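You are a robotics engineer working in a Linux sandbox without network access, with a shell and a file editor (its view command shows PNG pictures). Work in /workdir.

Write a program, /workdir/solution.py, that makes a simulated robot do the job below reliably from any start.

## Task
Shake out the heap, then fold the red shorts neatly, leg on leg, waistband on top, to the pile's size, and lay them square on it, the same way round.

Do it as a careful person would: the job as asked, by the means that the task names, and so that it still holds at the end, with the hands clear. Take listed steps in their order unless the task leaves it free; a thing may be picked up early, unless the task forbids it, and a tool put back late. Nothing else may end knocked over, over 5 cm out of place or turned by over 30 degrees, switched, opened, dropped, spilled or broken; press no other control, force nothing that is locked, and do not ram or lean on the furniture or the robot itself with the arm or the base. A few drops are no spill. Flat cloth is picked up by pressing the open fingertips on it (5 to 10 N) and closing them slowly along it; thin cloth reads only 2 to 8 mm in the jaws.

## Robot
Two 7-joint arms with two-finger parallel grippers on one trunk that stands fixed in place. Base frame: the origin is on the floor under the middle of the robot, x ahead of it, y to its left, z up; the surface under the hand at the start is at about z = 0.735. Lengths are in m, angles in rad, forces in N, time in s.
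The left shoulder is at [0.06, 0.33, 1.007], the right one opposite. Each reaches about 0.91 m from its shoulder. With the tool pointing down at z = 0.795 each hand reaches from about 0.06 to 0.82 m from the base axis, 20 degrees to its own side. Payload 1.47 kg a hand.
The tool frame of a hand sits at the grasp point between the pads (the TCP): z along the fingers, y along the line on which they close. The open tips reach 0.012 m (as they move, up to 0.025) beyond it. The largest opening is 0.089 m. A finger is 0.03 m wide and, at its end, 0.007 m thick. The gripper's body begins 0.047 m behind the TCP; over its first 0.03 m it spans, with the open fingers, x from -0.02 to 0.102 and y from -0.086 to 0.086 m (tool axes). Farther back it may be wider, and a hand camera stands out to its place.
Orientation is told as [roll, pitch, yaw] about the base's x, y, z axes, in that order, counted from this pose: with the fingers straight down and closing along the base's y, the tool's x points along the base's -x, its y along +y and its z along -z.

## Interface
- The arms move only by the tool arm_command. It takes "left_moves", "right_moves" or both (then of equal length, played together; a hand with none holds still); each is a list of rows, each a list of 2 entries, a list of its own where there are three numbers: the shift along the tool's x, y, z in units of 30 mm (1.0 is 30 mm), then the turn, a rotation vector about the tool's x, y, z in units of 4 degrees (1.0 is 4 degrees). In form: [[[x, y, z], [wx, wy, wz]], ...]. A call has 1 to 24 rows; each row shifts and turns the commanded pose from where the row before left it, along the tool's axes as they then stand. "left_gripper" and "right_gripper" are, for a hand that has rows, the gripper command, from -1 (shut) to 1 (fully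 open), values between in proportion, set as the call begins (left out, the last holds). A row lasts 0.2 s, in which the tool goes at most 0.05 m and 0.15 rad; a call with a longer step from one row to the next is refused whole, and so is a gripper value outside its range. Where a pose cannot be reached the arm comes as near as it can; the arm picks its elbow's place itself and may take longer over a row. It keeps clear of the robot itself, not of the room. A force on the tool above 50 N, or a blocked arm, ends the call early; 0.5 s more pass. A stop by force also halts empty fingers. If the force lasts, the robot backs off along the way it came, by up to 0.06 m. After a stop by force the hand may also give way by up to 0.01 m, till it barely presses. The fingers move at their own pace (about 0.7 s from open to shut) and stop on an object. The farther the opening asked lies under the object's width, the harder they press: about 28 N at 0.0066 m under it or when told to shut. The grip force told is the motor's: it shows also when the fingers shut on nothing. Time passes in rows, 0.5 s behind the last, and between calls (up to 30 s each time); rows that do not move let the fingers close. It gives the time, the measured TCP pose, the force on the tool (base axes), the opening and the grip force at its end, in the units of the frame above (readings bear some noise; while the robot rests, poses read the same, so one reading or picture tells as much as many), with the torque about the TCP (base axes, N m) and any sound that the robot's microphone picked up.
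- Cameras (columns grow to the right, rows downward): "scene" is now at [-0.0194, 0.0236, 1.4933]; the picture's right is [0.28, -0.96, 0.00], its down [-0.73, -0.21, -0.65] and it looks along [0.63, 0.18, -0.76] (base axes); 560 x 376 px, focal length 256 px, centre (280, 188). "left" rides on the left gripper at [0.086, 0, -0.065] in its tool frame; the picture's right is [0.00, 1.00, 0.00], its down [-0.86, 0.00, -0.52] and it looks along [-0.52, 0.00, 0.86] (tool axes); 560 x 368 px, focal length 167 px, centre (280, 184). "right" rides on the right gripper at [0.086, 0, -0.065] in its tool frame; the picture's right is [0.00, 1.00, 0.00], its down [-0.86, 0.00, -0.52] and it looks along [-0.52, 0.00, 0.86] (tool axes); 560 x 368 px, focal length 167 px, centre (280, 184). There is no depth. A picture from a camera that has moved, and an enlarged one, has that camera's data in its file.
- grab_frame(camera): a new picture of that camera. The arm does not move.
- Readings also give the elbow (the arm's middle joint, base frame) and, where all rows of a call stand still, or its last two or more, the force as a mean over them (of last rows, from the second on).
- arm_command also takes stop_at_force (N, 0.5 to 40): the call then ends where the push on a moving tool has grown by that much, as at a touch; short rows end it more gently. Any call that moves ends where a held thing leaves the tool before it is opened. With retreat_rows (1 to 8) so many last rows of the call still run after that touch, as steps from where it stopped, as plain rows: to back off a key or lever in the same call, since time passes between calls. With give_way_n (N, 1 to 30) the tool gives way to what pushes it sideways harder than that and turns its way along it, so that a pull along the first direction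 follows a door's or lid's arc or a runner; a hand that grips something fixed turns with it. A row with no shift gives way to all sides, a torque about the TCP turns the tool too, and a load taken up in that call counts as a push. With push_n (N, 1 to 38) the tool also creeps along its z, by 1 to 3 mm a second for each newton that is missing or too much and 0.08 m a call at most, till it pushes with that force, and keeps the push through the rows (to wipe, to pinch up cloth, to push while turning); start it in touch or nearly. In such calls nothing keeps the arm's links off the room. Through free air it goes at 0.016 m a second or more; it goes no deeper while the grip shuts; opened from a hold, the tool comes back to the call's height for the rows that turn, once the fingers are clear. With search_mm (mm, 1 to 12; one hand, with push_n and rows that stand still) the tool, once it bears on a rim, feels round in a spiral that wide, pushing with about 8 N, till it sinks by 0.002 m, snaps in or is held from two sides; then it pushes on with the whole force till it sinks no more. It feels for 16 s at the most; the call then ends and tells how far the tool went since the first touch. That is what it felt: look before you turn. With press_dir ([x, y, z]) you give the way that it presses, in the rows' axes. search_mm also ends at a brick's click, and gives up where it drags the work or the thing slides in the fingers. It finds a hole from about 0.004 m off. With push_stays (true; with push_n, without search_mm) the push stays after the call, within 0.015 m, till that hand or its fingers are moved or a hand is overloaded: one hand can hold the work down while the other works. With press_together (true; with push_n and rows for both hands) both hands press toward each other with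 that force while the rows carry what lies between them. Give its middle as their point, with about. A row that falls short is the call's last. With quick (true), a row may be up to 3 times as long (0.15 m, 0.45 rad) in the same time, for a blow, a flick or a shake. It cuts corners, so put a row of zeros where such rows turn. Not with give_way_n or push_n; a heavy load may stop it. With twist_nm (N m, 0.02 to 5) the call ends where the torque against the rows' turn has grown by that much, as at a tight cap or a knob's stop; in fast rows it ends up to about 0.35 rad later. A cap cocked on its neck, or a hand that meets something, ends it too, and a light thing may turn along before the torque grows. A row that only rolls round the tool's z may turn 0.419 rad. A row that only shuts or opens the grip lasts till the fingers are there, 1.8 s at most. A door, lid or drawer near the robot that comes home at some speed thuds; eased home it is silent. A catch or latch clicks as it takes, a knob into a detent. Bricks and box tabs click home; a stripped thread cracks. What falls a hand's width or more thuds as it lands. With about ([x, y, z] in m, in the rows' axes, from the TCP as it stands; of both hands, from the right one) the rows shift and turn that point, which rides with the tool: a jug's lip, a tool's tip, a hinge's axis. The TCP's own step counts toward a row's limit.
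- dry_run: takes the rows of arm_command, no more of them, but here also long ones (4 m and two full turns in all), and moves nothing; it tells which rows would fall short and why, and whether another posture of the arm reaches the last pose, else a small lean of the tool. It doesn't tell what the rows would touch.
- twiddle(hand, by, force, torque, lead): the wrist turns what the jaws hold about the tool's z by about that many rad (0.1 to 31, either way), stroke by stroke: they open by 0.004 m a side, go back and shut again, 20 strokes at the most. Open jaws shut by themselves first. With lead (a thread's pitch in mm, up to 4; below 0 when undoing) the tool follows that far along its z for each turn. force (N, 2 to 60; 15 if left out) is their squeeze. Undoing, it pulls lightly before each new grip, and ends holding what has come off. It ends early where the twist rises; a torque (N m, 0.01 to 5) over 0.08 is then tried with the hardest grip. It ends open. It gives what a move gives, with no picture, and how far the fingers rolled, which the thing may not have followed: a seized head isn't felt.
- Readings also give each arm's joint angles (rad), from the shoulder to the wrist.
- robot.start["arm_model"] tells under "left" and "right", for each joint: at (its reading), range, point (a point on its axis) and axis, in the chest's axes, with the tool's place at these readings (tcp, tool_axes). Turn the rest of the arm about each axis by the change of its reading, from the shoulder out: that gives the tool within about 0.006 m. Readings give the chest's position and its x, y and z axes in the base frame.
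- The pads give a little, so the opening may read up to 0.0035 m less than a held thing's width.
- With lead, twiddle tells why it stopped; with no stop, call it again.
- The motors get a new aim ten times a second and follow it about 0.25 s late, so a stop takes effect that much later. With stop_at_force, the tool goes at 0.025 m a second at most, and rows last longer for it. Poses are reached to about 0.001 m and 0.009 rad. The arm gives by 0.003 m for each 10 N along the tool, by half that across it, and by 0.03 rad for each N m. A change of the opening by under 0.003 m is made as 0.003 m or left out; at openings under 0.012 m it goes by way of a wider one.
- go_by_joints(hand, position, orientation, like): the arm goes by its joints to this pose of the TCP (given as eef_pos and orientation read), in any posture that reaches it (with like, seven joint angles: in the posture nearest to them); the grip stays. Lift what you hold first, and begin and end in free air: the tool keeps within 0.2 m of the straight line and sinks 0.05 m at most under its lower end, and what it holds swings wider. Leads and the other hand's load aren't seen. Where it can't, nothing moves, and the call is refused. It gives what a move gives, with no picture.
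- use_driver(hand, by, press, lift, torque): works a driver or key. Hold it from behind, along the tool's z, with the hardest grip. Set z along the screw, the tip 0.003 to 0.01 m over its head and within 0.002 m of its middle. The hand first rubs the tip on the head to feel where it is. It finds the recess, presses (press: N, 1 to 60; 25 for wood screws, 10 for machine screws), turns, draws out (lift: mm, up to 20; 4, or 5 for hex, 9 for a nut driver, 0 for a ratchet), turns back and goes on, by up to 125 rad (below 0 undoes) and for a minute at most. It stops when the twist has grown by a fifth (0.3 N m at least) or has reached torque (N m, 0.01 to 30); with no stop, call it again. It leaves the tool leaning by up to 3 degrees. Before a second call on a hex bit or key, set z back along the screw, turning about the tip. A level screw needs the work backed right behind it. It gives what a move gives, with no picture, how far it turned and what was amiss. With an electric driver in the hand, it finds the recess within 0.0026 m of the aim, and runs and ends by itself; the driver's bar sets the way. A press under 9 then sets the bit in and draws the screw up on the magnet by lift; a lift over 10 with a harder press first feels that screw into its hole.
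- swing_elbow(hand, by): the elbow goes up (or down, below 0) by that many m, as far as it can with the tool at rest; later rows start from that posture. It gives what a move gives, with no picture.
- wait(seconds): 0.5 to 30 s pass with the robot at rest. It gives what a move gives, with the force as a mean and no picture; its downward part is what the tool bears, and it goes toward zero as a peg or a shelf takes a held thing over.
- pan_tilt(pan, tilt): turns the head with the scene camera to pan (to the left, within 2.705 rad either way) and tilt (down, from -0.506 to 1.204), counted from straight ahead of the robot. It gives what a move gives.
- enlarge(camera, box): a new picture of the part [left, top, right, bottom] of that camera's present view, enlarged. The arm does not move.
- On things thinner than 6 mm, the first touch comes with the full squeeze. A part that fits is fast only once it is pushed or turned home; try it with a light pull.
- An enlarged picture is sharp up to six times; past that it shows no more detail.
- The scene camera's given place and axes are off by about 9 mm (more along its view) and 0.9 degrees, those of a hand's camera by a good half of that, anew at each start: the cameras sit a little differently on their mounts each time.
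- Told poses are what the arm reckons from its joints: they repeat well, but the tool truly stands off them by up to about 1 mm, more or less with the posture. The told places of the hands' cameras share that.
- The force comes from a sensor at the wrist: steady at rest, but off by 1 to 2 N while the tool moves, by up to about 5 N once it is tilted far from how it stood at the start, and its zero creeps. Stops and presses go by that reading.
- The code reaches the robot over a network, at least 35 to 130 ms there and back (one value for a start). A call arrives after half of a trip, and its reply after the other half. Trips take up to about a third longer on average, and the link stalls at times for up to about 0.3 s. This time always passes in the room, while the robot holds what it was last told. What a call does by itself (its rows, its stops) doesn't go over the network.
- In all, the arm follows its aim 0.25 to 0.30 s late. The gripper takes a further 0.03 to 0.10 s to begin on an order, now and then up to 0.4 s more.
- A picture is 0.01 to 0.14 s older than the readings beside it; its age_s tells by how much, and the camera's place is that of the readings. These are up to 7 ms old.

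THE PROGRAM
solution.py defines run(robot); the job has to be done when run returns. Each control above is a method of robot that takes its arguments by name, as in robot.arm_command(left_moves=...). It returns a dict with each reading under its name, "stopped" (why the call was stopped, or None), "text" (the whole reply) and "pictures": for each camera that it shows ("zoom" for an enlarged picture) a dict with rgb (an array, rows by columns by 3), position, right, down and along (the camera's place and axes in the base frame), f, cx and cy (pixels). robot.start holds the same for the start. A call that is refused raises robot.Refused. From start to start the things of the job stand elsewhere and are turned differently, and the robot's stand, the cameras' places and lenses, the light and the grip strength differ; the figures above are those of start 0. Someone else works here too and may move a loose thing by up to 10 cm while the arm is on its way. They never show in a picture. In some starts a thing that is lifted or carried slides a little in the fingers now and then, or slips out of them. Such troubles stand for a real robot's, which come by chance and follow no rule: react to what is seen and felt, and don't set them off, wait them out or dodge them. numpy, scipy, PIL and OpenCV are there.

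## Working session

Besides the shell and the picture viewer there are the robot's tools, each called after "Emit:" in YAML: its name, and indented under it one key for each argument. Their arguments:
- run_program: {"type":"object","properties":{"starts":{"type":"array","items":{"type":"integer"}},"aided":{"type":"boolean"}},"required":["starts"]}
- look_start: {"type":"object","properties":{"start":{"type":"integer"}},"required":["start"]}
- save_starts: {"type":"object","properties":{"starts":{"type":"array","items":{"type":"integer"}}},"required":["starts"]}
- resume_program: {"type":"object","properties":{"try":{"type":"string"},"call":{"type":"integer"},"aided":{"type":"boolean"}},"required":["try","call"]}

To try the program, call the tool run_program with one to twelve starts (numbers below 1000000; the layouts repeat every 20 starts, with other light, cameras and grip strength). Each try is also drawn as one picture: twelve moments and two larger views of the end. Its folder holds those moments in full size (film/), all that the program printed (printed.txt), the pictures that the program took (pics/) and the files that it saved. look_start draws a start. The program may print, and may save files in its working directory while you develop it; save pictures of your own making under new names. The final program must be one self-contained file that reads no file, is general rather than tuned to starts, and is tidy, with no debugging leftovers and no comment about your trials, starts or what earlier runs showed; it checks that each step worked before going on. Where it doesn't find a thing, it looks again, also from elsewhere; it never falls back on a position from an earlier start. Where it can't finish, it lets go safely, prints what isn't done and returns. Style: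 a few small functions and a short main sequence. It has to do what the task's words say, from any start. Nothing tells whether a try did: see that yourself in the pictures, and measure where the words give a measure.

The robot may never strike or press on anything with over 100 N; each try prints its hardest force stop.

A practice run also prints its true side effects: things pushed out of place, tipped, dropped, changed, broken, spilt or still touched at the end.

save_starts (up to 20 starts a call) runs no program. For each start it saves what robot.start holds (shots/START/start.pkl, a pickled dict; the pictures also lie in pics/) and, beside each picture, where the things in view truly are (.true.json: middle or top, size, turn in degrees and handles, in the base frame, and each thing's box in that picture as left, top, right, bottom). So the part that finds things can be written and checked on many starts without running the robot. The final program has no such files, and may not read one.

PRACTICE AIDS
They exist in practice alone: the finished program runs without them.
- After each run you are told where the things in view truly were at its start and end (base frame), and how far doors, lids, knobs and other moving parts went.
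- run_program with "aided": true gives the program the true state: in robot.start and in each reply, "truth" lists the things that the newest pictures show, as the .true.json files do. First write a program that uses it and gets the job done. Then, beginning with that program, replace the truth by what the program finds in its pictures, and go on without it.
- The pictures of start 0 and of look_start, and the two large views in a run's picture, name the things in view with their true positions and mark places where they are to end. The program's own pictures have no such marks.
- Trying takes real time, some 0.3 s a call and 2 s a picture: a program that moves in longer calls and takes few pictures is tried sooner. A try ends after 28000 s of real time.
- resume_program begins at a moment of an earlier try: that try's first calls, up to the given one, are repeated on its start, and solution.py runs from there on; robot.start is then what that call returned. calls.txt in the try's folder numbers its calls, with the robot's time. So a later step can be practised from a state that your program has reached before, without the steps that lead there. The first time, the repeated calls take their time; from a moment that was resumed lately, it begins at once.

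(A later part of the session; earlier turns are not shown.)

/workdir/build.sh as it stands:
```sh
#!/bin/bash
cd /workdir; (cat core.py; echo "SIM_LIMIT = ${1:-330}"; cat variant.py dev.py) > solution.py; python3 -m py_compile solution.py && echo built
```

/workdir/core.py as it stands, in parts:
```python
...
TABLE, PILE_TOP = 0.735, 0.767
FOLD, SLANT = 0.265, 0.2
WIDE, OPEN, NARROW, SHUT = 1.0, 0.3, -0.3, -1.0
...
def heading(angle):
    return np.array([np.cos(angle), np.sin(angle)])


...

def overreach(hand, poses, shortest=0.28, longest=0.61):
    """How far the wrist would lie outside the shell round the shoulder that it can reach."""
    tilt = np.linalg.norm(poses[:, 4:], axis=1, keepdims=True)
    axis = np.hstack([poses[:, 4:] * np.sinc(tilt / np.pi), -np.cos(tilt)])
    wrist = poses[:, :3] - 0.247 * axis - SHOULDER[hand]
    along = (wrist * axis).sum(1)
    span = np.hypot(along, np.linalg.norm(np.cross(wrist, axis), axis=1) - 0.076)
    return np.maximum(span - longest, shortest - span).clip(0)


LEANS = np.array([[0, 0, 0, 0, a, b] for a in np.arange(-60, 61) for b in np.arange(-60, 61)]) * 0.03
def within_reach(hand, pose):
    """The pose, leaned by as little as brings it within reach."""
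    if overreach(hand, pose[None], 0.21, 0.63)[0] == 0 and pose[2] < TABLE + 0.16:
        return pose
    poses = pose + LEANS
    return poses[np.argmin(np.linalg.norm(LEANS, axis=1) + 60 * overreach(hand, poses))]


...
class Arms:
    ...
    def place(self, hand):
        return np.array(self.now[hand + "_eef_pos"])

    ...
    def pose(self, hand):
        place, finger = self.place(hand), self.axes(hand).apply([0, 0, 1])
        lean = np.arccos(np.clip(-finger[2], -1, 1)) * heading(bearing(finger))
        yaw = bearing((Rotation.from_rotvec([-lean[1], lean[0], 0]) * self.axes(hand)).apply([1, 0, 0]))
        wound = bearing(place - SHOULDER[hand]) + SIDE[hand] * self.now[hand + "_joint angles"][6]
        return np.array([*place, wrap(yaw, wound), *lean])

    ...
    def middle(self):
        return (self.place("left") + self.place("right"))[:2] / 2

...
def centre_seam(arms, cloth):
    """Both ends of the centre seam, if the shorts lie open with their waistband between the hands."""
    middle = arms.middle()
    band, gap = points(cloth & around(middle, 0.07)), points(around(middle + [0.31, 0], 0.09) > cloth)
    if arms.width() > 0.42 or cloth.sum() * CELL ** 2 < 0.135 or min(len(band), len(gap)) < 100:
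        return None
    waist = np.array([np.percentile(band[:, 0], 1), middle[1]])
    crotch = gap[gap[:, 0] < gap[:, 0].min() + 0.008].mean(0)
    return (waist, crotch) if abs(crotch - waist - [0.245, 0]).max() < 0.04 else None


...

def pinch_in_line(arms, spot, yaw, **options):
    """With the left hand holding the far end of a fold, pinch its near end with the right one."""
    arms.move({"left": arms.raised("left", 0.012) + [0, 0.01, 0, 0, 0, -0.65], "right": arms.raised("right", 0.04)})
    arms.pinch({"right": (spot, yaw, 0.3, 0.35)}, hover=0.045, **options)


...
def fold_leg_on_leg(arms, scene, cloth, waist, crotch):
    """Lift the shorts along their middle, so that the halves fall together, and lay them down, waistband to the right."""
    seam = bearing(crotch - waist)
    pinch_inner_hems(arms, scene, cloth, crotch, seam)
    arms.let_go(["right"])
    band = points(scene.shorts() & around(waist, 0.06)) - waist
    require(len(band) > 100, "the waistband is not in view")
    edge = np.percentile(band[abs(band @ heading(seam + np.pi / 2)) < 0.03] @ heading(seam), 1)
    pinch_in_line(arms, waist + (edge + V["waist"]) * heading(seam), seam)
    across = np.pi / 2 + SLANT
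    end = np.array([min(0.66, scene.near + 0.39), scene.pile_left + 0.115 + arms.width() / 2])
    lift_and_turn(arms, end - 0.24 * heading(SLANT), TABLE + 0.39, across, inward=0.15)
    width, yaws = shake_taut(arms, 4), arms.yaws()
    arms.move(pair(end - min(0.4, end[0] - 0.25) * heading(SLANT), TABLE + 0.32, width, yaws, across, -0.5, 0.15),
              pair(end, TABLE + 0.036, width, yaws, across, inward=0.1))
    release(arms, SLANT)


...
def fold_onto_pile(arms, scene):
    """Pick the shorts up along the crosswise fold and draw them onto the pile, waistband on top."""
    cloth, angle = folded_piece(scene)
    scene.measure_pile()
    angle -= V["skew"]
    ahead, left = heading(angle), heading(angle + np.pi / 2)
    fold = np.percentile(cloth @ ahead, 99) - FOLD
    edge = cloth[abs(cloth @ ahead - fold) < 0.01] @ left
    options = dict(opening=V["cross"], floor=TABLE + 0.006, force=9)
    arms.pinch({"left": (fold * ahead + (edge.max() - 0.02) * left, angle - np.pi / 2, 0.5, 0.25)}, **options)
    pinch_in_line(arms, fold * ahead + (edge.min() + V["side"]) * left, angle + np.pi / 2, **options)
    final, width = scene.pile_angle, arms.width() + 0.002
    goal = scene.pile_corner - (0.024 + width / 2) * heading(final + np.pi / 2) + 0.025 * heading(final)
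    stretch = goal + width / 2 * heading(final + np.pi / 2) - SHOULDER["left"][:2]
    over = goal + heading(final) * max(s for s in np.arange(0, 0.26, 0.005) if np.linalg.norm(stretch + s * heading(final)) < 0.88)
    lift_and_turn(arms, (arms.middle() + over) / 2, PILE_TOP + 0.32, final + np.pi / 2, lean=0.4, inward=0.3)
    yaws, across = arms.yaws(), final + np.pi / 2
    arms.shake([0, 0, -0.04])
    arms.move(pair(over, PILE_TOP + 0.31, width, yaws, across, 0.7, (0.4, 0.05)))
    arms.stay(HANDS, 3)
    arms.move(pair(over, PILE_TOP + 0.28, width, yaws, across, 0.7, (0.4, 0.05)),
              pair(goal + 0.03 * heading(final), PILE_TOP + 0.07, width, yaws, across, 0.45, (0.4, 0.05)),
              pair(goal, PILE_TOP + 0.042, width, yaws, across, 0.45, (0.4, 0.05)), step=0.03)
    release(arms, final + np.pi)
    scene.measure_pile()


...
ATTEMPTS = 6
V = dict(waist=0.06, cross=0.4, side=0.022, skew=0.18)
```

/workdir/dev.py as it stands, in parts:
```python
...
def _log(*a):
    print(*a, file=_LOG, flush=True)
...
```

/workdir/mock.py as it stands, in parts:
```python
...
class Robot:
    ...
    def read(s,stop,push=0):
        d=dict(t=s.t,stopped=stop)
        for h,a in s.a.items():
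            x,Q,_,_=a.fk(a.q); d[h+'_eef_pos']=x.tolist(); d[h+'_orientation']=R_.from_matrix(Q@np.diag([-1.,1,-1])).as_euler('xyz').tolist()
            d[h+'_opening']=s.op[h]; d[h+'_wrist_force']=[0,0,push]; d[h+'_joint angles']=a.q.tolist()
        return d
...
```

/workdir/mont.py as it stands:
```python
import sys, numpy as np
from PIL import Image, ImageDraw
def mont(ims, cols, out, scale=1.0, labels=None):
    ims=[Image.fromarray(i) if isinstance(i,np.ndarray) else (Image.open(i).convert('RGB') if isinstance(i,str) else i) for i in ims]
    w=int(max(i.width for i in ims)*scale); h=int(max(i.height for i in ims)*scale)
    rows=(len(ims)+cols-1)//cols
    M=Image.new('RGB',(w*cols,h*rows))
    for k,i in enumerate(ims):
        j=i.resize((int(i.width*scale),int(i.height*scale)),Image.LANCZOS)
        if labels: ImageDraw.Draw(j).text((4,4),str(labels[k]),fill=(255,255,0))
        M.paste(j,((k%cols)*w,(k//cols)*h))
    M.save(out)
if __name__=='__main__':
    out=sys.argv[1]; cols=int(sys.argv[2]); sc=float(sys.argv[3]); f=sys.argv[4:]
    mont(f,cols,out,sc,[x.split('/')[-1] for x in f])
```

```bash
cd /workdir && sed -n 305,385p core.py; cat cal.py wp.py
```

```text
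    if not large:
        return lambda error: np.zeros(2)
    finger = min(large, key=lambda i: np.linalg.norm(middles[i] - at + 0.015 * scale * direction))
    seen = finger_end(np.argwhere(labels == finger)[:, ::-1] + 0.5, direction, 0.018 * scale)
    tips = place + axes.apply(list(itertools.product((-0.015, 0.015), (-0.007, 0.007), (0.012, 0.022))))
    return lambda error: (finger_end(project(corrected(picture, error), tips), direction, 0.018 * scale) - seen) / scale


class Scene:
    """What the head camera tells about the table, the pile and the shorts."""

    def __init__(self, robot, arms):
        self.robot, self.error = robot, np.zeros(6)
        robot.pan_tilt(pan=0.1, tilt=0.9)
        self.camera = robot.grab_frame(camera="scene")["pictures"]["scene"]
        self.calibrate(arms)
        arms.park()
        self.survey()

    def zoom(self, low, high):
        box = np.clip([*low, *high], 0, self.camera["rgb"].shape[1::-1] * 2).astype(int).tolist()
        return corrected(self.robot.enlarge(camera="scene", box=box)["pictures"]["zoom"], self.error)

    def calibrate(self, arms):
        """Find how the camera sits on its mount by showing it the fingertips."""
        misfits = []
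        for left, right in (([0.45, 0.42, 0.91], [0.42, -0.02, 0.93]), ([0.62, 0.2, 0.93], [0.6, -0.2, 0.91]),
                            ([0.42, 0.1, 0.93], [0.42, -0.42, 0.91])):
            arms.move({"left": [*left, -1.1, 0.4, -0.8], "right": [*right, 1.1, 0.4, 0.8]}, grip=SHUT)
            for hand in HANDS:
                at = project(self.camera, arms.place(hand) + arms.axes(hand).apply([0, 0, 0.01]))
                misfits.append(fingertip_misfit(self.zoom(at - [47, 31], at + [47, 31]), arms.place(hand), arms.axes(hand)))
        self.error = least_squares(
            lambda error: np.concatenate([error[:3] / 0.006, error[3:] / 0.01] + [f(error) / 0.0015 for f in misfits]),
            np.zeros(6), loss="soft_l1").x

    def survey(self):
        """Find the table, the pile as the right one of the two red things on it, and the free lane beside it."""
        top = from_above(corrected(self.robot.grab_frame(camera="scene")["pictures"]["scene"], self.error), TABLE)
        free = table_top(top)
        outline = cv2.convexHull(points(free).astype(np.float32))[:, 0]
        self.table, self.near, self.left = filled(outline), outline[:, 0].min(), outline[:, 1].max()
        things = patches(red(top) & self.table, 0.01)[:2]
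        require(len(things) == 2, "the heap and the pile are not both in view")
        self.pile = min(things, key=lambda thing: points(thing)[:, 1].mean())
        require(self.measure_pile(), "the pile cannot be made out")
        taken = (free == 0) & (abs(MAP_X - self.near - 0.44) < 0.08) & (MAP_Y > self.pile_left + 0.35)
        self.lane = (self.pile_left + MAP_Y[taken].min()) / 2

    def view(self, low, high):
        pixels = project(self.camera, [[x, y, TABLE] for x in (low[0], high[0]) for y in (low[1], high[1])])
        return self.zoom(pixels.min(0), pixels.max(0))

    def measure_pile(self):
        """Note the pile's near left corner and the direction to its waistband, if it is seen whole and by itself."""
        pile = points(self.pile)
        picture = self.view(pile.min(0) - 0.11, pile.max(0) + 0.11)
        outline = red(from_above(picture, TABLE + 0.005))
        for part in patches(outline & red(from_above(picture, PILE_TOP)), 0.05):
            footprint = points(part)
            _, sides, turn = cv2.minAreaRect(footprint.astype(np.float32))
            if (part & self.pile).any() and 0.24 < min(sides) < 0.29 < max(sides) < 0.34:
                self.pile, self.pile_left = outline & cv2.dilate(part, disc(0.045)), footprint[:, 1].max()
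                self.pile_angle = np.radians((turn + 45) % 90 - 45 + 2.3)
                ahead, left = heading(self.pile_angle), heading(self.pile_angle + np.pi / 2)
                self.pile_corner = (footprint @ ahead).min() * ahead + (footprint @ left).max() * left
                return True
        return False

    def shorts(self, heights=(0.005,)):
        """The mask of the shorts, as far as they are red when taken to lie at each of these heights."""
        picture = self.view([self.near - 0.02, self.pile_left - 0.1], [self.near + 0.62, self.left])
        mask = self.table & ~cv2.dilate(self.pile, disc(0.01))
        for height in heights:
            mask &= red(from_above(picture, TABLE + height))
        found = patches(mask, 0.005)
        require(found, "the shorts are not in view")
        return found[0]


# The job.
"""mask extents before the cross pinch against the true final extents (mm)"""
import glob,pickle,sys,re,numpy as np,core as C
from pf import true_pile
P=lambda l,h:np.array(eval(re.search(h+r':(\[.*?\])',l).group(1)))
for r in sorted(glob.glob(sys.argv[1]),key=lambda x:int(x.split('start')[-1].split('_')[0])):
    fs=sorted(glob.glob(r+'/look*')); k=[j for j,f in enumerate(fs) if 'folded_piece' in f]
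    for i in k:
        e=[j for j in range(i+2,min(len(fs),i+8)) if fs[j].endswith('_pile.pkl') and 'let_go' in fs[j-1]]
        if not e: continue
        d=pickle.load(open(fs[i],'rb')); f=pickle.load(open(fs[e[0]],'rb')); g=pickle.load(open(fs[e[0]-1],'rb'))
        log=[l for l in open(r+'/log.txt') if l.startswith('#') and d['n']<int(l[1:].split()[0])<=f['n']]
        mv=[l for l in log if 'gather/move' in l]; L=P([l for l in mv if 'in_line' not in l][-1],'l'); R=P(mv[-1],'r')
        L=L[:2]+0.011*L[4:]; R=R[:2]+0.011*R[4:]
        v=(R-L)/np.linalg.norm(R-L); u=np.array([-v[1],v[0]]); m=C.points(np.unpackbits(d['mask'])[:400*720].reshape(400,720))-L
        o,a=true_pile(fs[e[0]]); t=[t for t in f['truth'] if 'football' in t['name']][0]; Q=np.array(t['own_corners']+t['corners']+[t['neck']])[:,:2]-o
        U,V=C.heading(a),C.heading(a-np.pi/2); rel=[l for l in log if 'release' in l and 'l:' in l]
        Lf,Rf=P(rel[0],'l'),P(rel[0],'r'); Le,Re=P(rel[1],'l'),P(rel[1],'r')
        i3=lambda *x:'/'.join(f'{y*1e3:.0f}' for y in x)
        print(r[9:],'mask v',i3((m@v).min(),(m@v).max()),'u',i3(np.percentile(m@u,99)),'| final v',i3((Q@V).min(),(Q@V).max()),'u',i3((Q@U).min(),(Q@U).max()),'top',t['top_z'],
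              '| L',i3((Lf[:2]-o)@V,(Lf[:2]-o)@U),'lean',np.round([Lf[4:]@V,Lf[4:]@U],2),'R',i3((Rf[:2]-o)@V,(Rf[:2]-o)@U),np.round([Rf[4:]@V,Rf[4:]@U],2),'end',i3((Le[:2]-o)@U,(Re[:2]-o)@U),
              '| dv',i3((Q@V).min()-(m@v).min()-(Lf[:2]-o)@V,(Q@V).max()-(m@v).max()-(Lf[:2]-o)@V),'du',i3((Q@U).max()-np.percentile(m@u,99)-(Lf[:2]-o)@U))
"""waist pinch boxes and the doubled pieces that followed"""
import glob,pickle,sys,re,numpy as np,cv2,geo
from mont import mont
ims=[];lab=[]
for r in sorted(glob.glob(sys.argv[1]),key=lambda x:int(x.split('start')[-1].split('_')[0])):
    fs=sorted(glob.glob(r+'/look*'))
    for i,f in enumerate(fs):
        if not f.endswith('_fold_leg_on_leg.pkl'): continue
        d=pickle.load(open(f,'rb')); log=[l for l in open(r+'/log.txt') if l.startswith('#') and int(l[1:].split()[0])>d['n']]
        g=[l for l in log[:12] if 'gather/stay' in l]
        if not g: continue
        R=np.array(eval(re.search(r'r:(\[.*?\])',g[0]).group(1))); ops=[re.search(r'r:.*?op=([\d.]+)',l).group(1) for l in log[:12] if 'op=' in l and ('lift' in l or 'taut' in l or l is g[-1])]
        W=[np.linalg.norm(np.subtract(eval(re.search(r'l:(\[.*?\])',l).group(1))[:3],eval(re.search(r'r:(\[.*?\])',l).group(1))[:3])) for l in log[:12] if 'lift_and' in l or 'shake_taut/move' in l]
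        res=0.0016; box=(R[0]-0.14,R[0]+0.40,R[1]-0.24,R[1]+0.24)
        o=geo.top(d['cam'],*box,res,z=0.742,grid=0.05); o=np.clip((o.astype(float)-15)*1.5,0,255).astype(np.uint8)
        px=lambda x,y:(int((box[3]-y)/res),int((box[1]-x)/res))
        cv2.rectangle(o,px(R[0]-0.012,R[1]-0.029),px(R[0]+0.018,R[1]+0.029),(0,255,255),1)
        ims.append(o); lab.append(r[14:]+' '+' '.join(ops)+(f' gain {W[-1]-W[0]:.3f} w {W[-1]:.3f}' if len(W)>1 else ''))
        nx=[x for x in fs[i:i+6] if 'folded_piece' in x]
        if nx:
            e=pickle.load(open(nx[0],'rb')); c=np.mean([t for t in e['truth'] if 'football' in t['name']][0]['corners'],0)
            o=geo.top(e['cam'],c[0]-0.29,c[0]+0.25,c[1]-0.27,c[1]+0.27,res,z=0.742,grid=0.05); o=np.clip((o.astype(float)-15)*1.5,0,255).astype(np.uint8)
            ims[-1]=np.hstack([ims[-1],o[:ims[-1].shape[0]]]) if o.shape[0]>=ims[-1].shape[0] else np.hstack([ims[-1][:o.shape[0]],o])
mont(ims,3,'view/a.png',1.0,lab)
```

```bash
cd /workdir && cat pf.py sq.py st.py; ls runs | tail -20; ls runs/013_start3
```

```text
"""pile-frame views: pf.py cols z globs"""
import pickle,sys,glob,numpy as np,cv2,geo
from mont import mont
def frame(cam,o,a,z,lo=(-0.06,-0.36),hi=(0.34,0.06),res=0.0009):
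    u=np.array([np.cos(a),np.sin(a)]); v=np.array([-u[1],u[0]])
    V,U=np.meshgrid(np.arange(hi[1],lo[1],-res),np.arange(hi[0],lo[0],-res))
    P=np.dstack([o[0]+U*u[0]+V*v[0],o[1]+U*u[1]+V*v[1],np.full_like(U,z)])
    px=geo.project(cam,P.reshape(-1,3)).reshape(*U.shape,2).astype(np.float32)-0.5
    im=cv2.remap(cam['rgb'],px,None,cv2.INTER_CUBIC); im=np.clip((im.astype(float)-15)*1.5,0,255).astype(np.uint8)
    pix=lambda p:(int((hi[1]-p[1])/res),int((hi[0]-p[0])/res))
    for a_ in np.arange(-0.05,0.6,0.05):
        for b in np.arange(-0.35,0.06,0.05): cv2.circle(im,pix((a_,b)),1,(0,0,255),-1)
    return im,pix,lambda p:np.array([(p[:2]-o)@u,(p[:2]-o)@v])
def true_pile(f):
    import os
    for g in [f]+sorted(glob.glob(os.path.dirname(f)+'/look*.pkl'))[::-1]:
        p=[t for t in pickle.load(open(g,'rb'))['truth'] if 'folded' in t['name'] and t['centre'][2]>0.75]
        if p: break
    a=np.radians(p[0]['yaw']+90); u=np.array([np.cos(a),np.sin(a)]); v=np.array([-u[1],u[0]])
    return np.array(p[0]['centre'][:2])-0.139*u+0.1585*v,a
if __name__=='__main__':
    ims=[];lab=[]
    for f in [x for a in sys.argv[3:] for x in sorted(glob.glob(a))]:
        d=pickle.load(open(f,'rb')); o,a=true_pile(f); im,pix,loc=frame(d['cam'],o,a,float(sys.argv[2]))
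        cv2.rectangle(im,pix((0,0)),pix((0.278,-0.317)),(255,255,0),1)
        t=[t for t in d['truth'] if 'football' in t['name']]
        if t and np.linalg.norm(loc(np.array(t[0]['centre'])))<0.3:
            for n,p in zip('HhwWn++++',t[0]['own_corners']+[t[0]['neck']]+t[0]['corners']):
                q=pix(loc(np.array(p))); cv2.circle(im,q,2,(0,255,0),-1); cv2.putText(im,n+f' {(p[2]-0.767)*1000:.0f}',(q[0]+4,q[1]),0,0.4,(0,255,255),1)
        ims.append(im); lab.append(f[5:-4].replace('start','').replace('look',''))
    mont(ims,int(sys.argv[1]),'view/a.png',1.0,lab)
import sys,glob,re
for r in sorted(glob.glob(sys.argv[1]),key=lambda x:int(x.split('start')[-1].split('_')[0])):
    out=[]; t=0
    for l in open(r+'/log.txt'):
        m=re.search(r'\] t=([\d.]+)',l)
        if m: t=float(m.group(1))
        if l.startswith('!!!'): out.append(f'!{t:.0f}:'+l[12:32].strip())
        m=re.match(r'#(\d+) \[(.*)/shorts\] enlarge',l) or re.match(r'#(\d+) \[(\w*)shorts\] enlarge',l)
        if m: out.append(f"{m.group(2).split('/')[-1][:6]}#{m.group(1)}@{t:.0f}")
    print(r[5:],' '.join(out))
"""geometry of the crosswise fold by stage, in the frame of the two hands (mm): along fold line from L, and distance from it"""
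import glob,pickle,sys,re,numpy as np
from pf import true_pile
for r in sorted(glob.glob(sys.argv[1]),key=lambda x:int(x.split('start')[-1].split('_')[0])):
    fs=sorted(glob.glob(r+'/look*')); D=[pickle.load(open(f,'rb')) for f in fs]
    for i in [j for j,f in enumerate(fs) if 'folded_piece' in f]:
        print(r[5:],[l for l in open(r+'/log.txt') if l.startswith('variant')][0].strip()[8:])
        log=[l for l in open(r+'/log.txt') if l.startswith('#') and int(l[1:].split()[0])>D[i]['n']]
        g=[l for l in log if 'gather/stay' in l][:12]
        P=lambda l,h:np.array(eval(re.search(h+r':(\[.*?\])',l).group(1)))[:3]
        Ls=[l for l in g if float(re.search(r'l:.*?op=([\d.]+)',l).group(1))<0.02]; Rs=[l for l in Ls if float(re.search(r'r:.*?op=([\d.]+)',l).group(1))<0.02]
        if not Rs: continue
        for j in range(i,min(len(fs),i+9)):
            d=D[j]; name=fs[j].split('look')[1][3:-4]
            if j>i and ('folded_piece' in name or 'drag' in name or 'grasp' in name): break
            t=[t for t in d['truth'] if 'football' in t['name']]
            if not t or j==i+1: continue
            t=t[0]; L,R=np.array(d['now']['left_eef_pos']),np.array(d['now']['right_eef_pos'])
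            if j==i: L,R=P(Ls[0],'l'),P(Rs[0],'r')
            if np.linalg.norm(L-R)>0.5:
                o,a=true_pile(fs[j]); L=np.r_[o,0.767]; R=L+0.2*np.array([np.sin(a),-np.cos(a),0]); name='FINAL(pile frame)'
            v=(R-L)/np.linalg.norm(R-L); u=np.cross([0,0,1],v)
            s=' '.join(f"{n}({(p-L)@v*1e3:4.0f},{(p-L)@u*1e3:4.0f},{(p-L)[2]*1e3:4.0f})" for n,p in zip('HhwWn',np.array(t['own_corners']+[t['neck']])))
            c=np.array(t['corners'])-L
            print(f"  {name[:22]:22} w={np.linalg.norm(L-R)*1e3:3.0f} {s} box v {(c@v).min()*1e3:.0f}..{(c@v).max()*1e3:.0f} u {(c@u).min()*1e3:.0f}..{(c@u).max()*1e3:.0f} top {t['top_z']} op {d['now']['left_opening']} {d['now']['right_opening']}")
012_start2
012_start3
012_start4
012_start5
012_start6
012_start7
012_start8
012_start9
013_start1
013_start10
013_start11
013_start12
013_start13
013_start14
013_start16
013_start17
013_start2
013_start3
013_start6
013_start7
calls.txt
film
film.png
log.txt
look01_pile.pkl
look02_grasp_heap.pkl
look03_drag_out.pkl
look04_drag_out.pkl
look05_shake_out.pkl
look06_draw_near.pkl
look07_shake_out.pkl
look08_x_pinch_inner_hems_pinch.pkl
look09_fold_leg_on_leg.pkl
look10_x_pinch_in_line_pinch.pkl
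look11_x_fold_leg_on_leg_shake.pkl
look12_x_release_let_go.pkl
look13_folded_piece.pkl
look14_pile.pkl
look15_x_pinch_in_line_pinch.pkl
look16_x_fold_onto_pile_shake.pkl
look17_x_fold_onto_pile_stay.pkl
look18_x_release_let_go.pkl
look19_pile.pkl
pics
printed.txt
solution.py
```

```bash
cd /workdir && python3 cal.py 'runs/013*'; python3 pf.py 4 0.775 $(for s in 1 2 3 10 12 13 14; do ls runs/013_start$s/look*_pile.pkl | tail -1; done) runs/013_start3/look01_pile.pkl
```

```text
start1 mask v -62/256 u 264 | final v -34/278 u 19/306 top 0.816 | L 20/31 lean [0.3  0.38] R 217/29 [-0.08  0.26] end -18/-20 | dv 7/2 du 11
start2 mask v -52/287 u 265 | final v -23/290 u -4/297 top 0.809 | L 17/21 lean [0.14 0.28] R 238/32 [ 0.11 -0.18] end -29/-21 | dv 11/-15 du 11
start3 mask v -48/291 u 264 | final v -12/298 u 11/298 top 0.801 | L 19/33 lean [0.36 0.36] R 250/29 [0.01 0.24] end -17/-20 | dv 16/-12 du 1
start10 mask v -57/278 u 266 | final v -21/289 u 22/310 top 0.81 | L 18/32 lean [0.38 0.41] R 232/29 [-0.04  0.3 ] end -19/-21 | dv 17/-8 du 12
start12 mask v -69/263 u 264 | final v -43/283 u 17/305 top 0.816 | L 20/32 lean [0.4  0.45] R 224/30 [-0.07  0.41] end -18/-19 | dv 7/0 du 9
start13 mask v -57/249 u 264 | final v -21/267 u 19/308 top 0.812 | L 18/31 lean [0.4  0.45] R 223/28 [-0.11  0.36] end -19/-21 | dv 18/-0 du 13
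start14 mask v -42/281 u 265 | final v -8/307 u 12/303 top 0.811 | L 21/28 lean [0.39 0.45] R 246/29 [-0.09  0.35] end -23/-20 | dv 13/6 du 11
```

View /workdir/view/a.png

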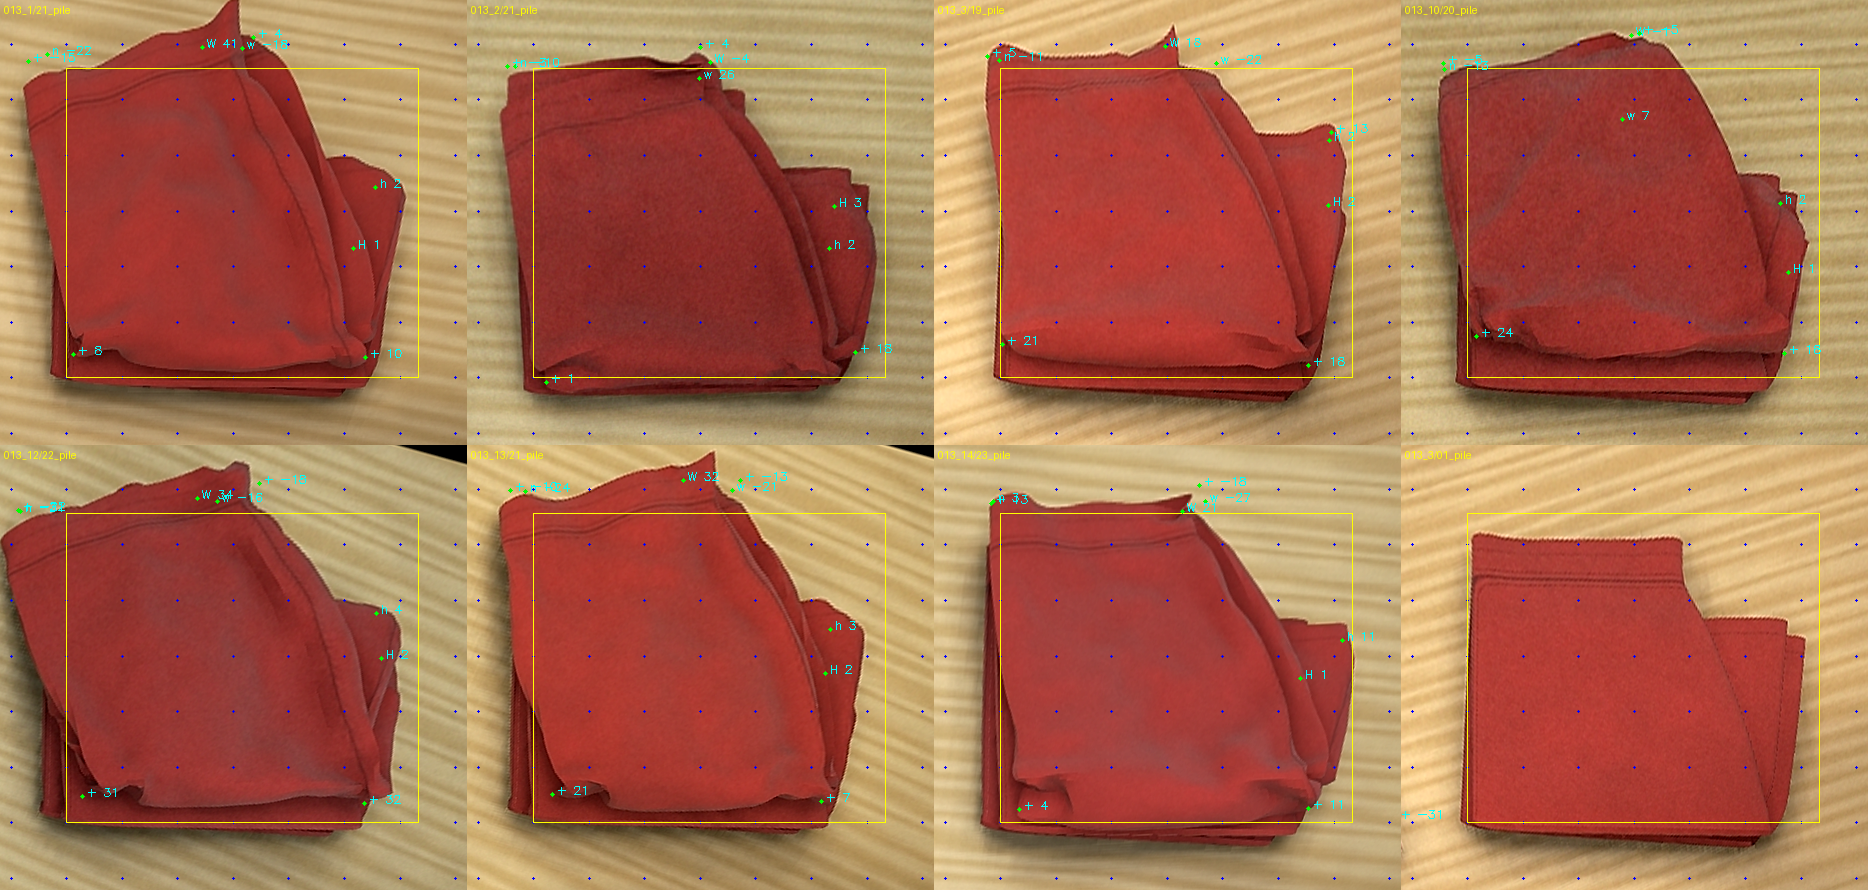

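```bash
cd /workdir && python3 - <<'E'
s=open('core.py').read()
def rep(a,b):
    global s
    assert s.count(a)==1,(s.count(a),a); s=s.replace(a,b)
rep("FOLD, SLANT = 0.265, 0.2","FOLD, SLANT = 0.237, 0.2")
rep('''    if overreach(hand, pose[None], 0.21, 0.63)[0] == 0 and pose[2] < TABLE + 0.16:
        return pose
    poses = pose + LEANS
    return poses[np.argmin(np.linalg.norm(LEANS, axis=1) + 60 * overreach(hand, poses))]
''','''    poses, shell = pose + LEANS, (0.21, 0.63) if pose[2] < TABLE + 0.16 else (0.28, 0.61)
    return poses[np.argmin(np.linalg.norm(LEANS, axis=1) + 60 * overreach(hand, poses, *shell))]
''')
rep("def overreach(hand, poses, shortest=0.28, longest=0.61):","def overreach(hand, poses, shortest, longest):")
rep("waist = np.array([np.percentile(band[:, 0], 1), middle[1]])",'waist = np.array([np.percentile(band[:, 0], 1), arms.place("right")[1] + 0.172])')
rep('''def pinch_in_line(arms, spot, yaw, **options):''','''def pinch_in_line(arms, spot, yaw, lean, **options):''')
rep('(spot, yaw, 0.3, 0.35)}','(spot, yaw, 0.3, lean)}')
rep('''* heading(seam), seam)
    across''','''* heading(seam), seam, V["lean"], opening=V["open"], force=10)
    across''')
rep('''    angle -= V["skew"]
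    ahead, left''','''    angle -= next((skew for skew in np.arange(0.08, 0.24, 0.02) if np.ptp(cloth @ heading(angle - skew + np.pi / 2)) > 0.327), 0.24)
    ahead, left''')
rep("angle + np.pi / 2, **options)","angle + np.pi / 2, 0.35, **options)")
rep('''    goal = scene.pile_corner - (0.024 + width / 2) * heading(final + np.pi / 2) + 0.025 * heading(final)
''','''    offset = (np.max(cloth @ left) + np.min(cloth @ left)) / 2 - arms.middle() @ left
    goal = scene.pile_corner - (0.1575 + offset) * heading(final + np.pi / 2) + 0.019 * heading(final)
''')
rep("PILE_TOP + 0.31, width","PILE_TOP + 0.29, width")
rep("PILE_TOP + 0.28, width","PILE_TOP + 0.26, width")
rep('V = dict(waist=0.06, cross=0.4, side=0.022, skew=0.18)','V = dict(waist=0.06, cross=0.4, side=0.022, lean=0.05, open=1.0)')
open('core.py','w').write(s)
E
grep -n "pinch_in_line" core.py; grep -n "pinch_in_line/pinch\|pinch_in_line/move" runs/013_start3/log.txt | cut -c1-260 | head -30
```

```text
550:def pinch_in_line(arms, spot, yaw, lean, **options):
585:    pinch_in_line(arms, waist + (edge + V["waist"]) * heading(seam), seam, V["lean"], opening=V["open"], force=10)
615:    pinch_in_line(arms, fold * ahead + (edge.min() + V["side"]) * left, angle + np.pi / 2, 0.35, **options)
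129:#64 [fold_leg_on_leg/pinch_in_line/move] t=137.7 w=1485 l:[0.732, 0.093, 0.769, -0.084, 0.052, -0.653] F=[0.3, 2.5, 1.0] op=0.0035 r:[0.34, -0.088, 0.815, 1.557, -0.132, 0.389] F=[0.0, 0.3, -0.3] op=0.0579 
131:#65 [pinch_in_line/pinch/gather/move] t=142.8 w=1525 l:[0.732, 0.093, 0.769, -0.084, 0.053, -0.651] F=[0.4, 1.9, 0.7] op=0.0035 r:[0.371, 0.089, 0.77, -0.086, 0.354, -0.035] F=[0.3, -0.6, 0.1] op=0.0579 
180:#87 [fold_onto_pile/pinch_in_line/move] t=188.4 w=1918 l:[0.67, 0.186, 0.771, -3.013, -0.243, -0.678] F=[1.1, 1.8, 1.4] op=0.0064 r:[0.401, -0.63, 1.064, -0.001, -0.0, -0.003] F=[0.2, -0.1, 0.2] op=0.0582 
182:#88 [pinch_in_line/pinch/gather/move] t=193.4 w=1966 l:[0.671, 0.186, 0.771, -3.013, -0.244, -0.676] F=[0.6, 2.2, 1.2] op=0.0064 r:[0.434, 0.159, 0.778, 0.083, 0.35, 0.029] F=[0.1, -0.2, 0.1] op=0.0624 
```

```bash
cd /workdir && python3 - <<'E'
import glob,re,numpy as np
n=0
for r in sorted(glob.glob('runs/*')):
    try: L=[eval(l.strip()[5:]) for l in open(r+'/log.txt') if l.strip().startswith('pile ')]
    except Exception as e: continue
    P=np.array([[*x[0][:2],x[1]] for l in L for x in l if x[0][2]>0.75])
    if len(P): 
        n+=1
        if np.ptp(P,axis=0)[:2].max()>0.002 or np.ptp(P[:,2])>1: print(r,np.ptp(P,axis=0))
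print(n)
E
cat runs/013_start3/printed.txt; cat runs/013_start7/printed.txt; grep -l -i "someone\|moved" runs/*/printed.txt runs/*/calls.txt | head; python3 mock.py 2>&1 | cut -c1-250 | tail -50
```

```text
runs/011_start2 [0.003 0.001 1.   ]
runs/012_start1 [0.    0.002 1.   ]
runs/012_start2 [0.003 0.004 0.   ]
runs/013_start2 [0.006 0.011 4.   ]
71
returned at 230.0
Starting over: the cloth slipped from the fingers
time limit
0 done 236
1 done 234
2 done 233
3 done 235
4 done 237
5 done 238
6 done 237
7 BAD 159.8 pinch_inner_hems/pinch/gather {'err': 0.0, 'arm': 0.274, 'body': 0.113, 'low': 0.054, 'wall': 0.057, 'dq': 0.166} l[0.7, 0.03, 0.77, 0.02, 0.05, 0.0] q[0.5, 1.0, -0.0, 1.0, -0.0, 1.0, 0.5]
7 BAD 166.6 fold_leg_on_leg/pinch_in_line {'err': 0.0, 'arm': 0.286, 'body': 0.112, 'low': 0.041, 'wall': 0.057, 'dq': 0.133} l[0.7, 0.04, 0.78, 0.02, 0.05, -0.65] q[0.1, 0.9, 0.3, 1.4, 0.6, 0.7, -0.2] r[0.28, -0.15, 0.82, 1.57, -0.25, 0.4] q[0.5, -0
7 BAD 171.2 pinch_in_line/pinch/gather {'err': 0.0, 'arm': 0.153, 'body': 0.112, 'low': 0.041, 'wall': 0.057, 'dq': 0.159} r[0.32, 0.02, 0.77, 0.02, 0.05, 0.0] q[1.0, 0.3, -0.0, 2.4, -0.1, 0.5, 1.0]
7 BAD 180.8 fold_leg_on_leg/lift_and_turn {'err': 0.0, 'arm': 0.178, 'body': 0.18, 'low': 0.047, 'wall': 0.057, 'dq': 0.296} l[0.32, 0.22, 1.12, 1.75, 0.03, -0.15] q[0.2, -0.7, 0.1, 2.2, 0.2, 1.6, 2.0] r[0.4, -0.14, 1.12, 1.75, -0.03, 0.15] q[0.5, -0
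7 done 235
8 done 235
9 done 234
10 done 238
11 done 235
12 BAD 229.8 fold_onto_pile {'err': 0.007, 'arm': 0.068, 'body': 0.154, 'low': 0.076, 'wall': 0.165, 'dq': 0.237} l[0.44, -0.28, 0.81, -1.26, 0.56, -0.22] q[1.2, 0.8, -0.2, 1.5, -0.7, 0.5, 0.4] r[0.52, -0.51, 0.81, 1.85, 0.41, 0.2] q[-0.7, 0.3, 0.3, 
12 BAD 231.6 fold_onto_pile/release {'err': 0.014, 'arm': 0.069, 'body': 0.112, 'low': 0.084, 'wall': 0.421, 'dq': 0.184} l[0.39, -0.3, 0.86, -1.26, 0.56, -0.22] q[1.3, 0.7, -0.1, 1.5, -0.6, 0.6, 0.4] r[0.48, -0.53, 0.86, 1.85, 0.41, 0.2] q[-0.8, 0.0
12 done 237
13 BAD 228.4 fold_onto_pile {'err': 0.01, 'arm': 0.068, 'body': 0.128, 'low': 0.076, 'wall': 0.197, 'dq': 0.122} l[0.4, -0.25, 0.81, -1.24, 0.56, -0.21] q[1.2, 0.7, -0.2, 1.7, -0.8, 0.4, 0.6] r[0.49, -0.48, 0.81, 1.86, 0.36, 0.22] q[-0.5, 0.1, 0.1, 2
13 BAD 230.2 fold_onto_pile/release {'err': 0.014, 'arm': 0.072, 'body': 0.089, 'low': 0.084, 'wall': 0.447, 'dq': 0.146} l[0.35, -0.27, 0.86, -1.24, 0.56, -0.21] q[1.3, 0.6, -0.1, 1.7, -0.8, 0.6, 0.6] r[0.44, -0.5, 0.86, 1.86, 0.36, 0.22] q[-0.6, -0
13 done 235
14 done 237
15 done 235
16 done 235
17 done 236
18 done 236
19 done 235
```

```bash
cd /workdir && grep -n "pile \[" runs/013_start2/log.txt | cut -c1-200; sed -n '/fold_onto_pile/,$p' runs/013_start2/log.txt | grep "^#" | cut -c1-260 | tail -22
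```

```text
26:     pile []
29:     pile []
43:     pile []
56:     pile []
75:     pile []
94:     pile [([0.451, -0.158, 0.759], -86.0), ([0.444, -0.158, 0.743], -88.0)]
115:     pile [([0.451, -0.158, 0.759], -86.0), ([0.444, -0.158, 0.743], -88.0)]
140:     pile [([0.444, -0.158, 0.743], -88.0), ([0.457, -0.169, 0.759], -90.0)]
159:     pile [([0.444, -0.158, 0.743], -88.0), ([0.457, -0.169, 0.759], -90.0)]
170:     pile [([0.444, -0.158, 0.743], -88.0), ([0.457, -0.169, 0.759], -90.0)]
175:     pile [([0.444, -0.158, 0.743], -88.0), ([0.457, -0.169, 0.759], -90.0)]
188:     pile [([0.444, -0.158, 0.743], -88.0), ([0.457, -0.169, 0.759], -90.0)]
197:     pile [([0.457, -0.169, 0.759], -90.0), ([0.444, -0.158, 0.743], -88.0)]
204:     pile [([0.444, -0.158, 0.743], -88.0), ([0.457, -0.169, 0.759], -90.0)]
213:     pile []
216:     pile []
241:     pile []
250:     pile [([0.457, -0.169, 0.759], -90.0), ([0.444, -0.158, 0.743], -88.0)]
257:     pile [([0.457, -0.169, 0.759], -90.0), ([0.444, -0.158, 0.743], -88.0)]
264:     pile [([0.457, -0.169, 0.759], -90.0), ([0.444, -0.158, 0.743], -88.0)]
273:     pile []
#108 [pinch/gather/stay] t=234.7 w=2610 l:[0.647, 0.329, 0.765, -2.774, -0.226, -0.083] F=[-0.6, 0.3, 9.2] op=0.0085 r:[0.397, -0.63, 1.018, -0.009, -0.0, 0.0] F=[0.0, -0.5, 0.4] op=0.0581 
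#109 [fold_onto_pile/pinch_in_line/move] t=237.9 w=2675 l:[0.645, 0.338, 0.77, -2.77, -0.23, -0.735] F=[0.7, 0.8, -0.9] op=0.0041 r:[0.398, -0.63, 1.058, -0.009, -0.002, 0.0] F=[0.2, -1.0, 0.3] op=0.0581 
#110 [pinch_in_line/pinch/gather/move] t=243.7 w=2747 l:[0.645, 0.338, 0.77, -2.77, -0.23, -0.736] F=[0.8, 0.4, -1.3] op=0.0041 r:[0.412, 0.325, 0.777, 0.046, 0.401, 0.022] F=[-0.4, -1.0, 0.4] op=0.0622 
#111 [pinch/gather/stay] t=245.6 w=2769 l:[0.645, 0.338, 0.77, -2.77, -0.23, -0.736] F=[0.6, 0.4, -1.4] op=0.0041 r:[0.418, 0.326, 0.764, 0.045, 0.401, 0.025] F=[-0.9, -0.8, 3.6] op=0.0622 
#112 [pinch/gather/stay] t=247.4 w=2791 l:[0.645, 0.338, 0.77, -2.77, -0.231, -0.734] F=[0.7, 0.7, -1.4] op=0.0041 r:[0.419, 0.328, 0.763, 0.044, 0.401, 0.031] F=[-2.3, -0.4, 8.2] op=0.0633 
#113 [pinch/gather/stay] t=249.1 w=2814 l:[0.645, 0.338, 0.77, -2.77, -0.23, -0.736] F=[0.9, 0.4, -1.6] op=0.0041 r:[0.421, 0.329, 0.767, 0.045, 0.406, 0.036] F=[-1.1, 0.6, 11.1] op=0.0296 
#114 [pinch/gather/stay] t=250.5 w=2853 l:[0.645, 0.338, 0.77, -2.77, -0.23, -0.736] F=[1.1, 0.2, -1.1] op=0.0041 r:[0.421, 0.328, 0.769, 0.041, 0.406, 0.034] F=[-0.1, 0.6, 10.7] op=0.0089 
#115 [fold_onto_pile/pinch_in_line/_snap] enlarge
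#116 [fold_onto_pile/lift_and_turn/move] t=256.4 w=2978 l:[0.569, 0.227, 1.084, -1.301, 0.318, -0.361] F=[0.1, -0.4, -1.7] op=0.0041 r:[0.558, 0.011, 1.08, 1.519, 0.396, 0.291] F=[-0.3, -0.5, -0.6] op=0.0059 
#117 [fold_onto_pile/lift_and_turn/move] t=257.4 w=2998 l:[0.561, 0.213, 1.088, -1.206, 0.415, -0.281] F=[-0.2, -0.5, -1.4] op=0.0041 r:[0.57, -0.007, 1.087, 1.603, 0.387, 0.318] F=[-0.4, -0.2, -0.4] op=0.0059 
#118 [fold_onto_pile/shake] t=259.6 w=3037 l:[0.561, 0.213, 1.087, -1.206, 0.413, -0.282] F=[0.1, -0.7, -1.3] op=0.0041 r:[0.57, -0.008, 1.087, 1.604, 0.388, 0.316] F=[-0.3, -0.2, -0.7] op=0.0059 
#119 [fold_onto_pile/_snap] enlarge
#120 [fold_onto_pile/move] t=261.6 w=3075 l:[0.593, -0.016, 1.076, -1.205, 0.713, -0.367] F=[0.4, -1.9, -2.0] op=0.0041 r:[0.601, -0.241, 1.078, 1.605, 0.697, 0.082] F=[-0.7, 1.4, 0.0] op=0.0056 
#121 [fold_onto_pile/stay] t=262.9 w=3094 l:[0.594, -0.016, 1.077, -1.205, 0.713, -0.367] F=[-0.1, -2.4, -1.7] op=0.0041 r:[0.602, -0.241, 1.077, 1.607, 0.697, 0.077] F=[-0.4, 1.4, 0.0] op=0.0056 
#122 [fold_onto_pile/_snap] enlarge
#123 [fold_onto_pile/move] t=267.2 w=3183 l:[0.339, -0.027, 0.81, -1.206, 0.278, -0.136] F=[1.4, -3.2, 3.4] op=0.0041 r:[0.349, -0.25, 0.812, 1.595, -0.175, -0.104] F=[1.7, 2.2, 5.7] op=0.0059 
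#124 [release/let_go/stay] t=269.2 w=3217 l:[0.339, -0.028, 0.811, -1.207, 0.283, -0.142] F=[-0.4, -0.3, 0.2] op=0.0311 r:[0.35, -0.249, 0.813, 1.596, -0.178, -0.108] F=[0.0, -0.5, 0.7] op=0.0307 
#125 [fold_onto_pile/release/_snap] enlarge
#126 [fold_onto_pile/release/move] t=270.3 w=3235 l:[0.289, -0.029, 0.859, -1.207, 0.271, -0.134] F=[0.1, 0.3, 0.3] op=0.0311 r:[0.297, -0.254, 0.86, 1.604, -0.176, -0.102] F=[-0.3, -0.5, 0.0] op=0.0307 
#127 [fold_onto_pile/release/park/move] t=276.1 w=3248 l:[0.399, 0.628, 1.023, 0.008, -0.004, 0.007] F=[0.4, 0.1, -0.2] op=0.0581 r:[0.401, -0.629, 1.021, 0.002, -0.002, -0.005] F=[-0.1, -0.5, 0.4] op=0.0577 
#128 [fold_onto_pile/release/park] t=279.2 w=3252 l:[0.399, 0.628, 1.023, 0.008, -0.004, 0.007] F=[0.8, 0.0, 0.0] op=0.0581 r:[0.401, -0.629, 1.021, 0.002, -0.006, -0.007] F=[-0.3, -0.8, 0.4] op=0.0577 
#129 [fold_onto_pile/measure_pile] enlarge
```

```bash
cd /workdir && sed -n '112,140p' runs/013_start2/log.txt | grep -v "^        q" | cut -c1-280; python3 sq.py 'runs/013*'
```

```text
#57 [shake_out/shorts] enlarge
     truth {'top_z': 0.801, 'own_corners': [[0.289, -0.012, 0.764], [0.296, 0.527, 0.785], [0.654, 0.474, 0.746], [0.698, 0.1, 0.752]], 'lies_open': 0.69, 'neck': [0.684, 0.284, 0.742]}
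     pile [([0.451, -0.158, 0.759], -86.0), ([0.444, -0.158, 0.743], -88.0)]
#58 [pinch_far_corners/let_go/stay] t=129.2 w=1380 l:[0.292, 0.533, 0.79, 0.019, 0.004, -0.496] F=[0.3, -0.2, -0.7] op=0.0577 r:[0.292, -0.02, 0.79, 1.354, -0.121, 0.331] F=[-1.1, 1.1, 2.2] op=0.0573 
#59 [pinch/gather/park/move] t=131.4 w=1401 l:[0.4, 0.631, 1.021, -0.002, 0.005, -0.007] F=[0.0, -0.3, 0.2] op=0.0577 r:[0.292, -0.02, 0.79, 1.352, -0.12, 0.331] F=[-1.4, 0.3, 2.0] op=0.0573 
#60 [shake_out/pinch_far_corners/pinch/gather/park] t=134.2 w=1428 l:[0.4, 0.632, 1.021, -0.004, 0.007, -0.007] F=[0.8, -0.4, 0.4] op=0.0577 r:[0.292, -0.02, 0.79, 1.352, -0.12, 0.331] F=[-1.5, 0.1, 1.9] op=0.0573 
#61 [pinch_far_corners/pinch/gather/move] t=139.4 w=1460 l:[0.641, 0.454, 0.769, -1.432, -0.002, -0.002] F=[0.1, -0.3, -0.1] op=0.0577 r:[0.687, 0.115, 0.768, 1.585, -0.011, 0.646] F=[-0.2, -0.5, -0.5] op=0.0573 
#62 [pinch/gather/stay] t=141.2 w=1481 l:[0.642, 0.454, 0.759, -1.432, -0.005, -0.001] F=[-1.4, -0.4, 7.5] op=0.0585 r:[0.688, 0.122, 0.763, 1.585, -0.012, 0.648] F=[-1.2, -2.6, 5.0] op=0.0577 
#63 [pinch/gather/stay] t=142.4 w=1496 l:[0.643, 0.454, 0.763, -1.432, -0.005, -0.001] F=[-2.0, -0.6, 9.2] op=0.0292 r:[0.687, 0.124, 0.766, 1.586, -0.014, 0.654] F=[-3.3, -1.2, 7.8] op=0.0296 
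#64 [pinch/gather/stay] t=144.1 w=1518 l:[0.643, 0.453, 0.764, -1.435, 0.005, 0.003] F=[0.5, -2.1, 7.1] op=0.0056 r:[0.688, 0.126, 0.766, 1.593, -0.009, 0.653] F=[-3.2, -1.1, 8.2] op=0.0096 
#65 [shake_out/spread/move] t=148.2 w=1561 l:[0.532, 0.417, 1.261, -1.429, 0.892, -0.499] F=[-0.1, -0.8, -1.7] op=0.0041 r:[0.532, 0.099, 1.257, 1.587, 0.899, 0.495] F=[-0.2, 0.0, -0.5] op=0.0096 
#66 [shake_out/spread/shake_taut/move] t=150.1 w=1578 l:[0.532, 0.436, 1.26, -1.437, 0.886, -0.505] F=[-0.4, -1.6, -1.6] op=0.0041 r:[0.532, 0.081, 1.257, 1.589, 0.899, 0.499] F=[-0.4, 0.7, -0.2] op=0.0096 stopped in row 1 (right hand): the force on the tool changed by as much as
#67 [shake_out/spread/shake_taut/shake] t=152.5 w=1600 l:[0.532, 0.435, 1.26, -1.431, 0.893, -0.505] F=[-0.1, -1.1, -2.0] op=0.0041 r:[0.532, 0.081, 1.257, 1.595, 0.897, 0.494] F=[-0.7, 0.6, -0.4] op=0.0096 
#68 [shake_out/spread/move] t=157.5 w=1651 l:[0.291, 0.395, 0.775, -1.436, 0.007, -0.493] F=[1.5, -2.4, -0.2] op=0.0041 r:[0.289, 0.039, 0.776, 1.587, -0.116, 0.311] F=[0.8, 2.0, 0.0] op=0.0096 
#69 [shake_out/shorts] enlarge
     truth {'top_z': 0.78, 'own_corners': [[0.707, 0.029, 0.737], [0.717, 0.452, 0.738], [0.289, 0.402, 0.749], [0.29, 0.028, 0.757]], 'lies_open': 0.79, 'neck': [0.289, 0.212, 0.779]}
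     pile [([0.444, -0.158, 0.743], -88.0), ([0.457, -0.169, 0.759], -90.0)]
013_start1 grasp_#17@21 drag_o#23@39 drag_o#32@61 shake_#41@87 draw_n#43@89 shake_#53@118 draw_n#55@120 shake_#65@148 fold_l#75@166 folded#91@202
013_start2 grasp_#17@22 !34:the cloth slipped fr grasp_#23@39 drag_o#29@57 drag_o#38@79 shake_#47@102 shake_#57@128 shake_#69@158 pinch_#78@173 fold_l#85@182 folded#102@221
013_start3 grasp_#17@21 drag_o#23@39 drag_o#32@60 shake_#41@86 draw_n#43@88 shake_#53@115 fold_l#63@136 folded#79@169
013_start6 grasp_#16@18 drag_o#22@35 drag_o#31@55 shake_#40@79 drag_o#51@113 shake_#60@136 drag_o#71@165 drag_o#82@190 shake_#91@214 draw_n#93@215 shake_#103@245 draw_n#105@246 shake_#115@269 pinch_#124@286 fold_l#133@302
013_start7 grasp_#17@21 drag_o#23@41 drag_o#32@62 shake_#42@91 shake_#53@118 shake_#64@144 pinch_#76@169 fold_l#85@185 !204:the cloth slipped fr grasp_#100@225 drag_o#106@248 drag_o#115@270 shake_#125@295 shake_#136@322
013_start10 grasp_#17@19 drag_o#23@38 drag_o#32@64 shake_#41@88 draw_n#43@91 shake_#54@118 pinch_#63@135 fold_l#72@148 folded#89@184
013_start11 grasp_#17@22 drag_o#23@43 drag_o#32@65 shake_#41@90 drag_o#52@124 drag_o#61@147 shake_#70@170 draw_n#72@172 shake_#84@207 draw_n#86@208 shake_#96@231 pinch_#105@247 fold_l#113@261 folded#129@297
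013_start12 grasp_#17@24 drag_o#23@43 drag_o#32@66 shake_#41@90 draw_n#43@92 shake_#53@117 draw_n#55@120 shake_#67@149 pinch_#76@166 fold_l#85@181 folded#101@216
013_start13 grasp_#17@22 drag_o#23@39 drag_o#32@60 shake_#41@86 draw_n#43@88 shake_#53@113 draw_n#55@115 shake_#66@146 fold_l#76@164 folded#94@202
013_start14 grasp_#17@22 drag_o#23@41 drag_o#32@64 shake_#41@92 draw_n#43@94 shake_#53@124 draw_n#55@126 shake_#65@151 pinch_#76@175 pinch_#84@188 fold_l#91@197 folded#107@232
013_start16 grasp_#17@18 drag_o#23@35 drag_o#32@56 shake_#41@80 draw_n#43@82 shake_#55@114 pinch_#64@130 fold_l#73@142 folded#90@179 !218:the cloth slipped fr grasp_#109@239 drag_o#115@256 drag_o#124@277 drag_o#133@302 shake_#142@324
013_start17 grasp_#17@23 drag_o#23@44 drag_o#32@66 shake_#41@93 drag_o#53@125 drag_o#62@146 shake_#71@170 drag_o#83@203 drag_o#92@226 shake_#101@249 draw_n#103@250 shake_#113@275 pinch_#122@292 fold_l#129@305
```

```bash
cd /workdir && cat > variant.py <<'E'
def _variant(n):
    _log('variant', n, V)
E
cp core.py core_014.py; ./build.sh 340
```

```text
built
```

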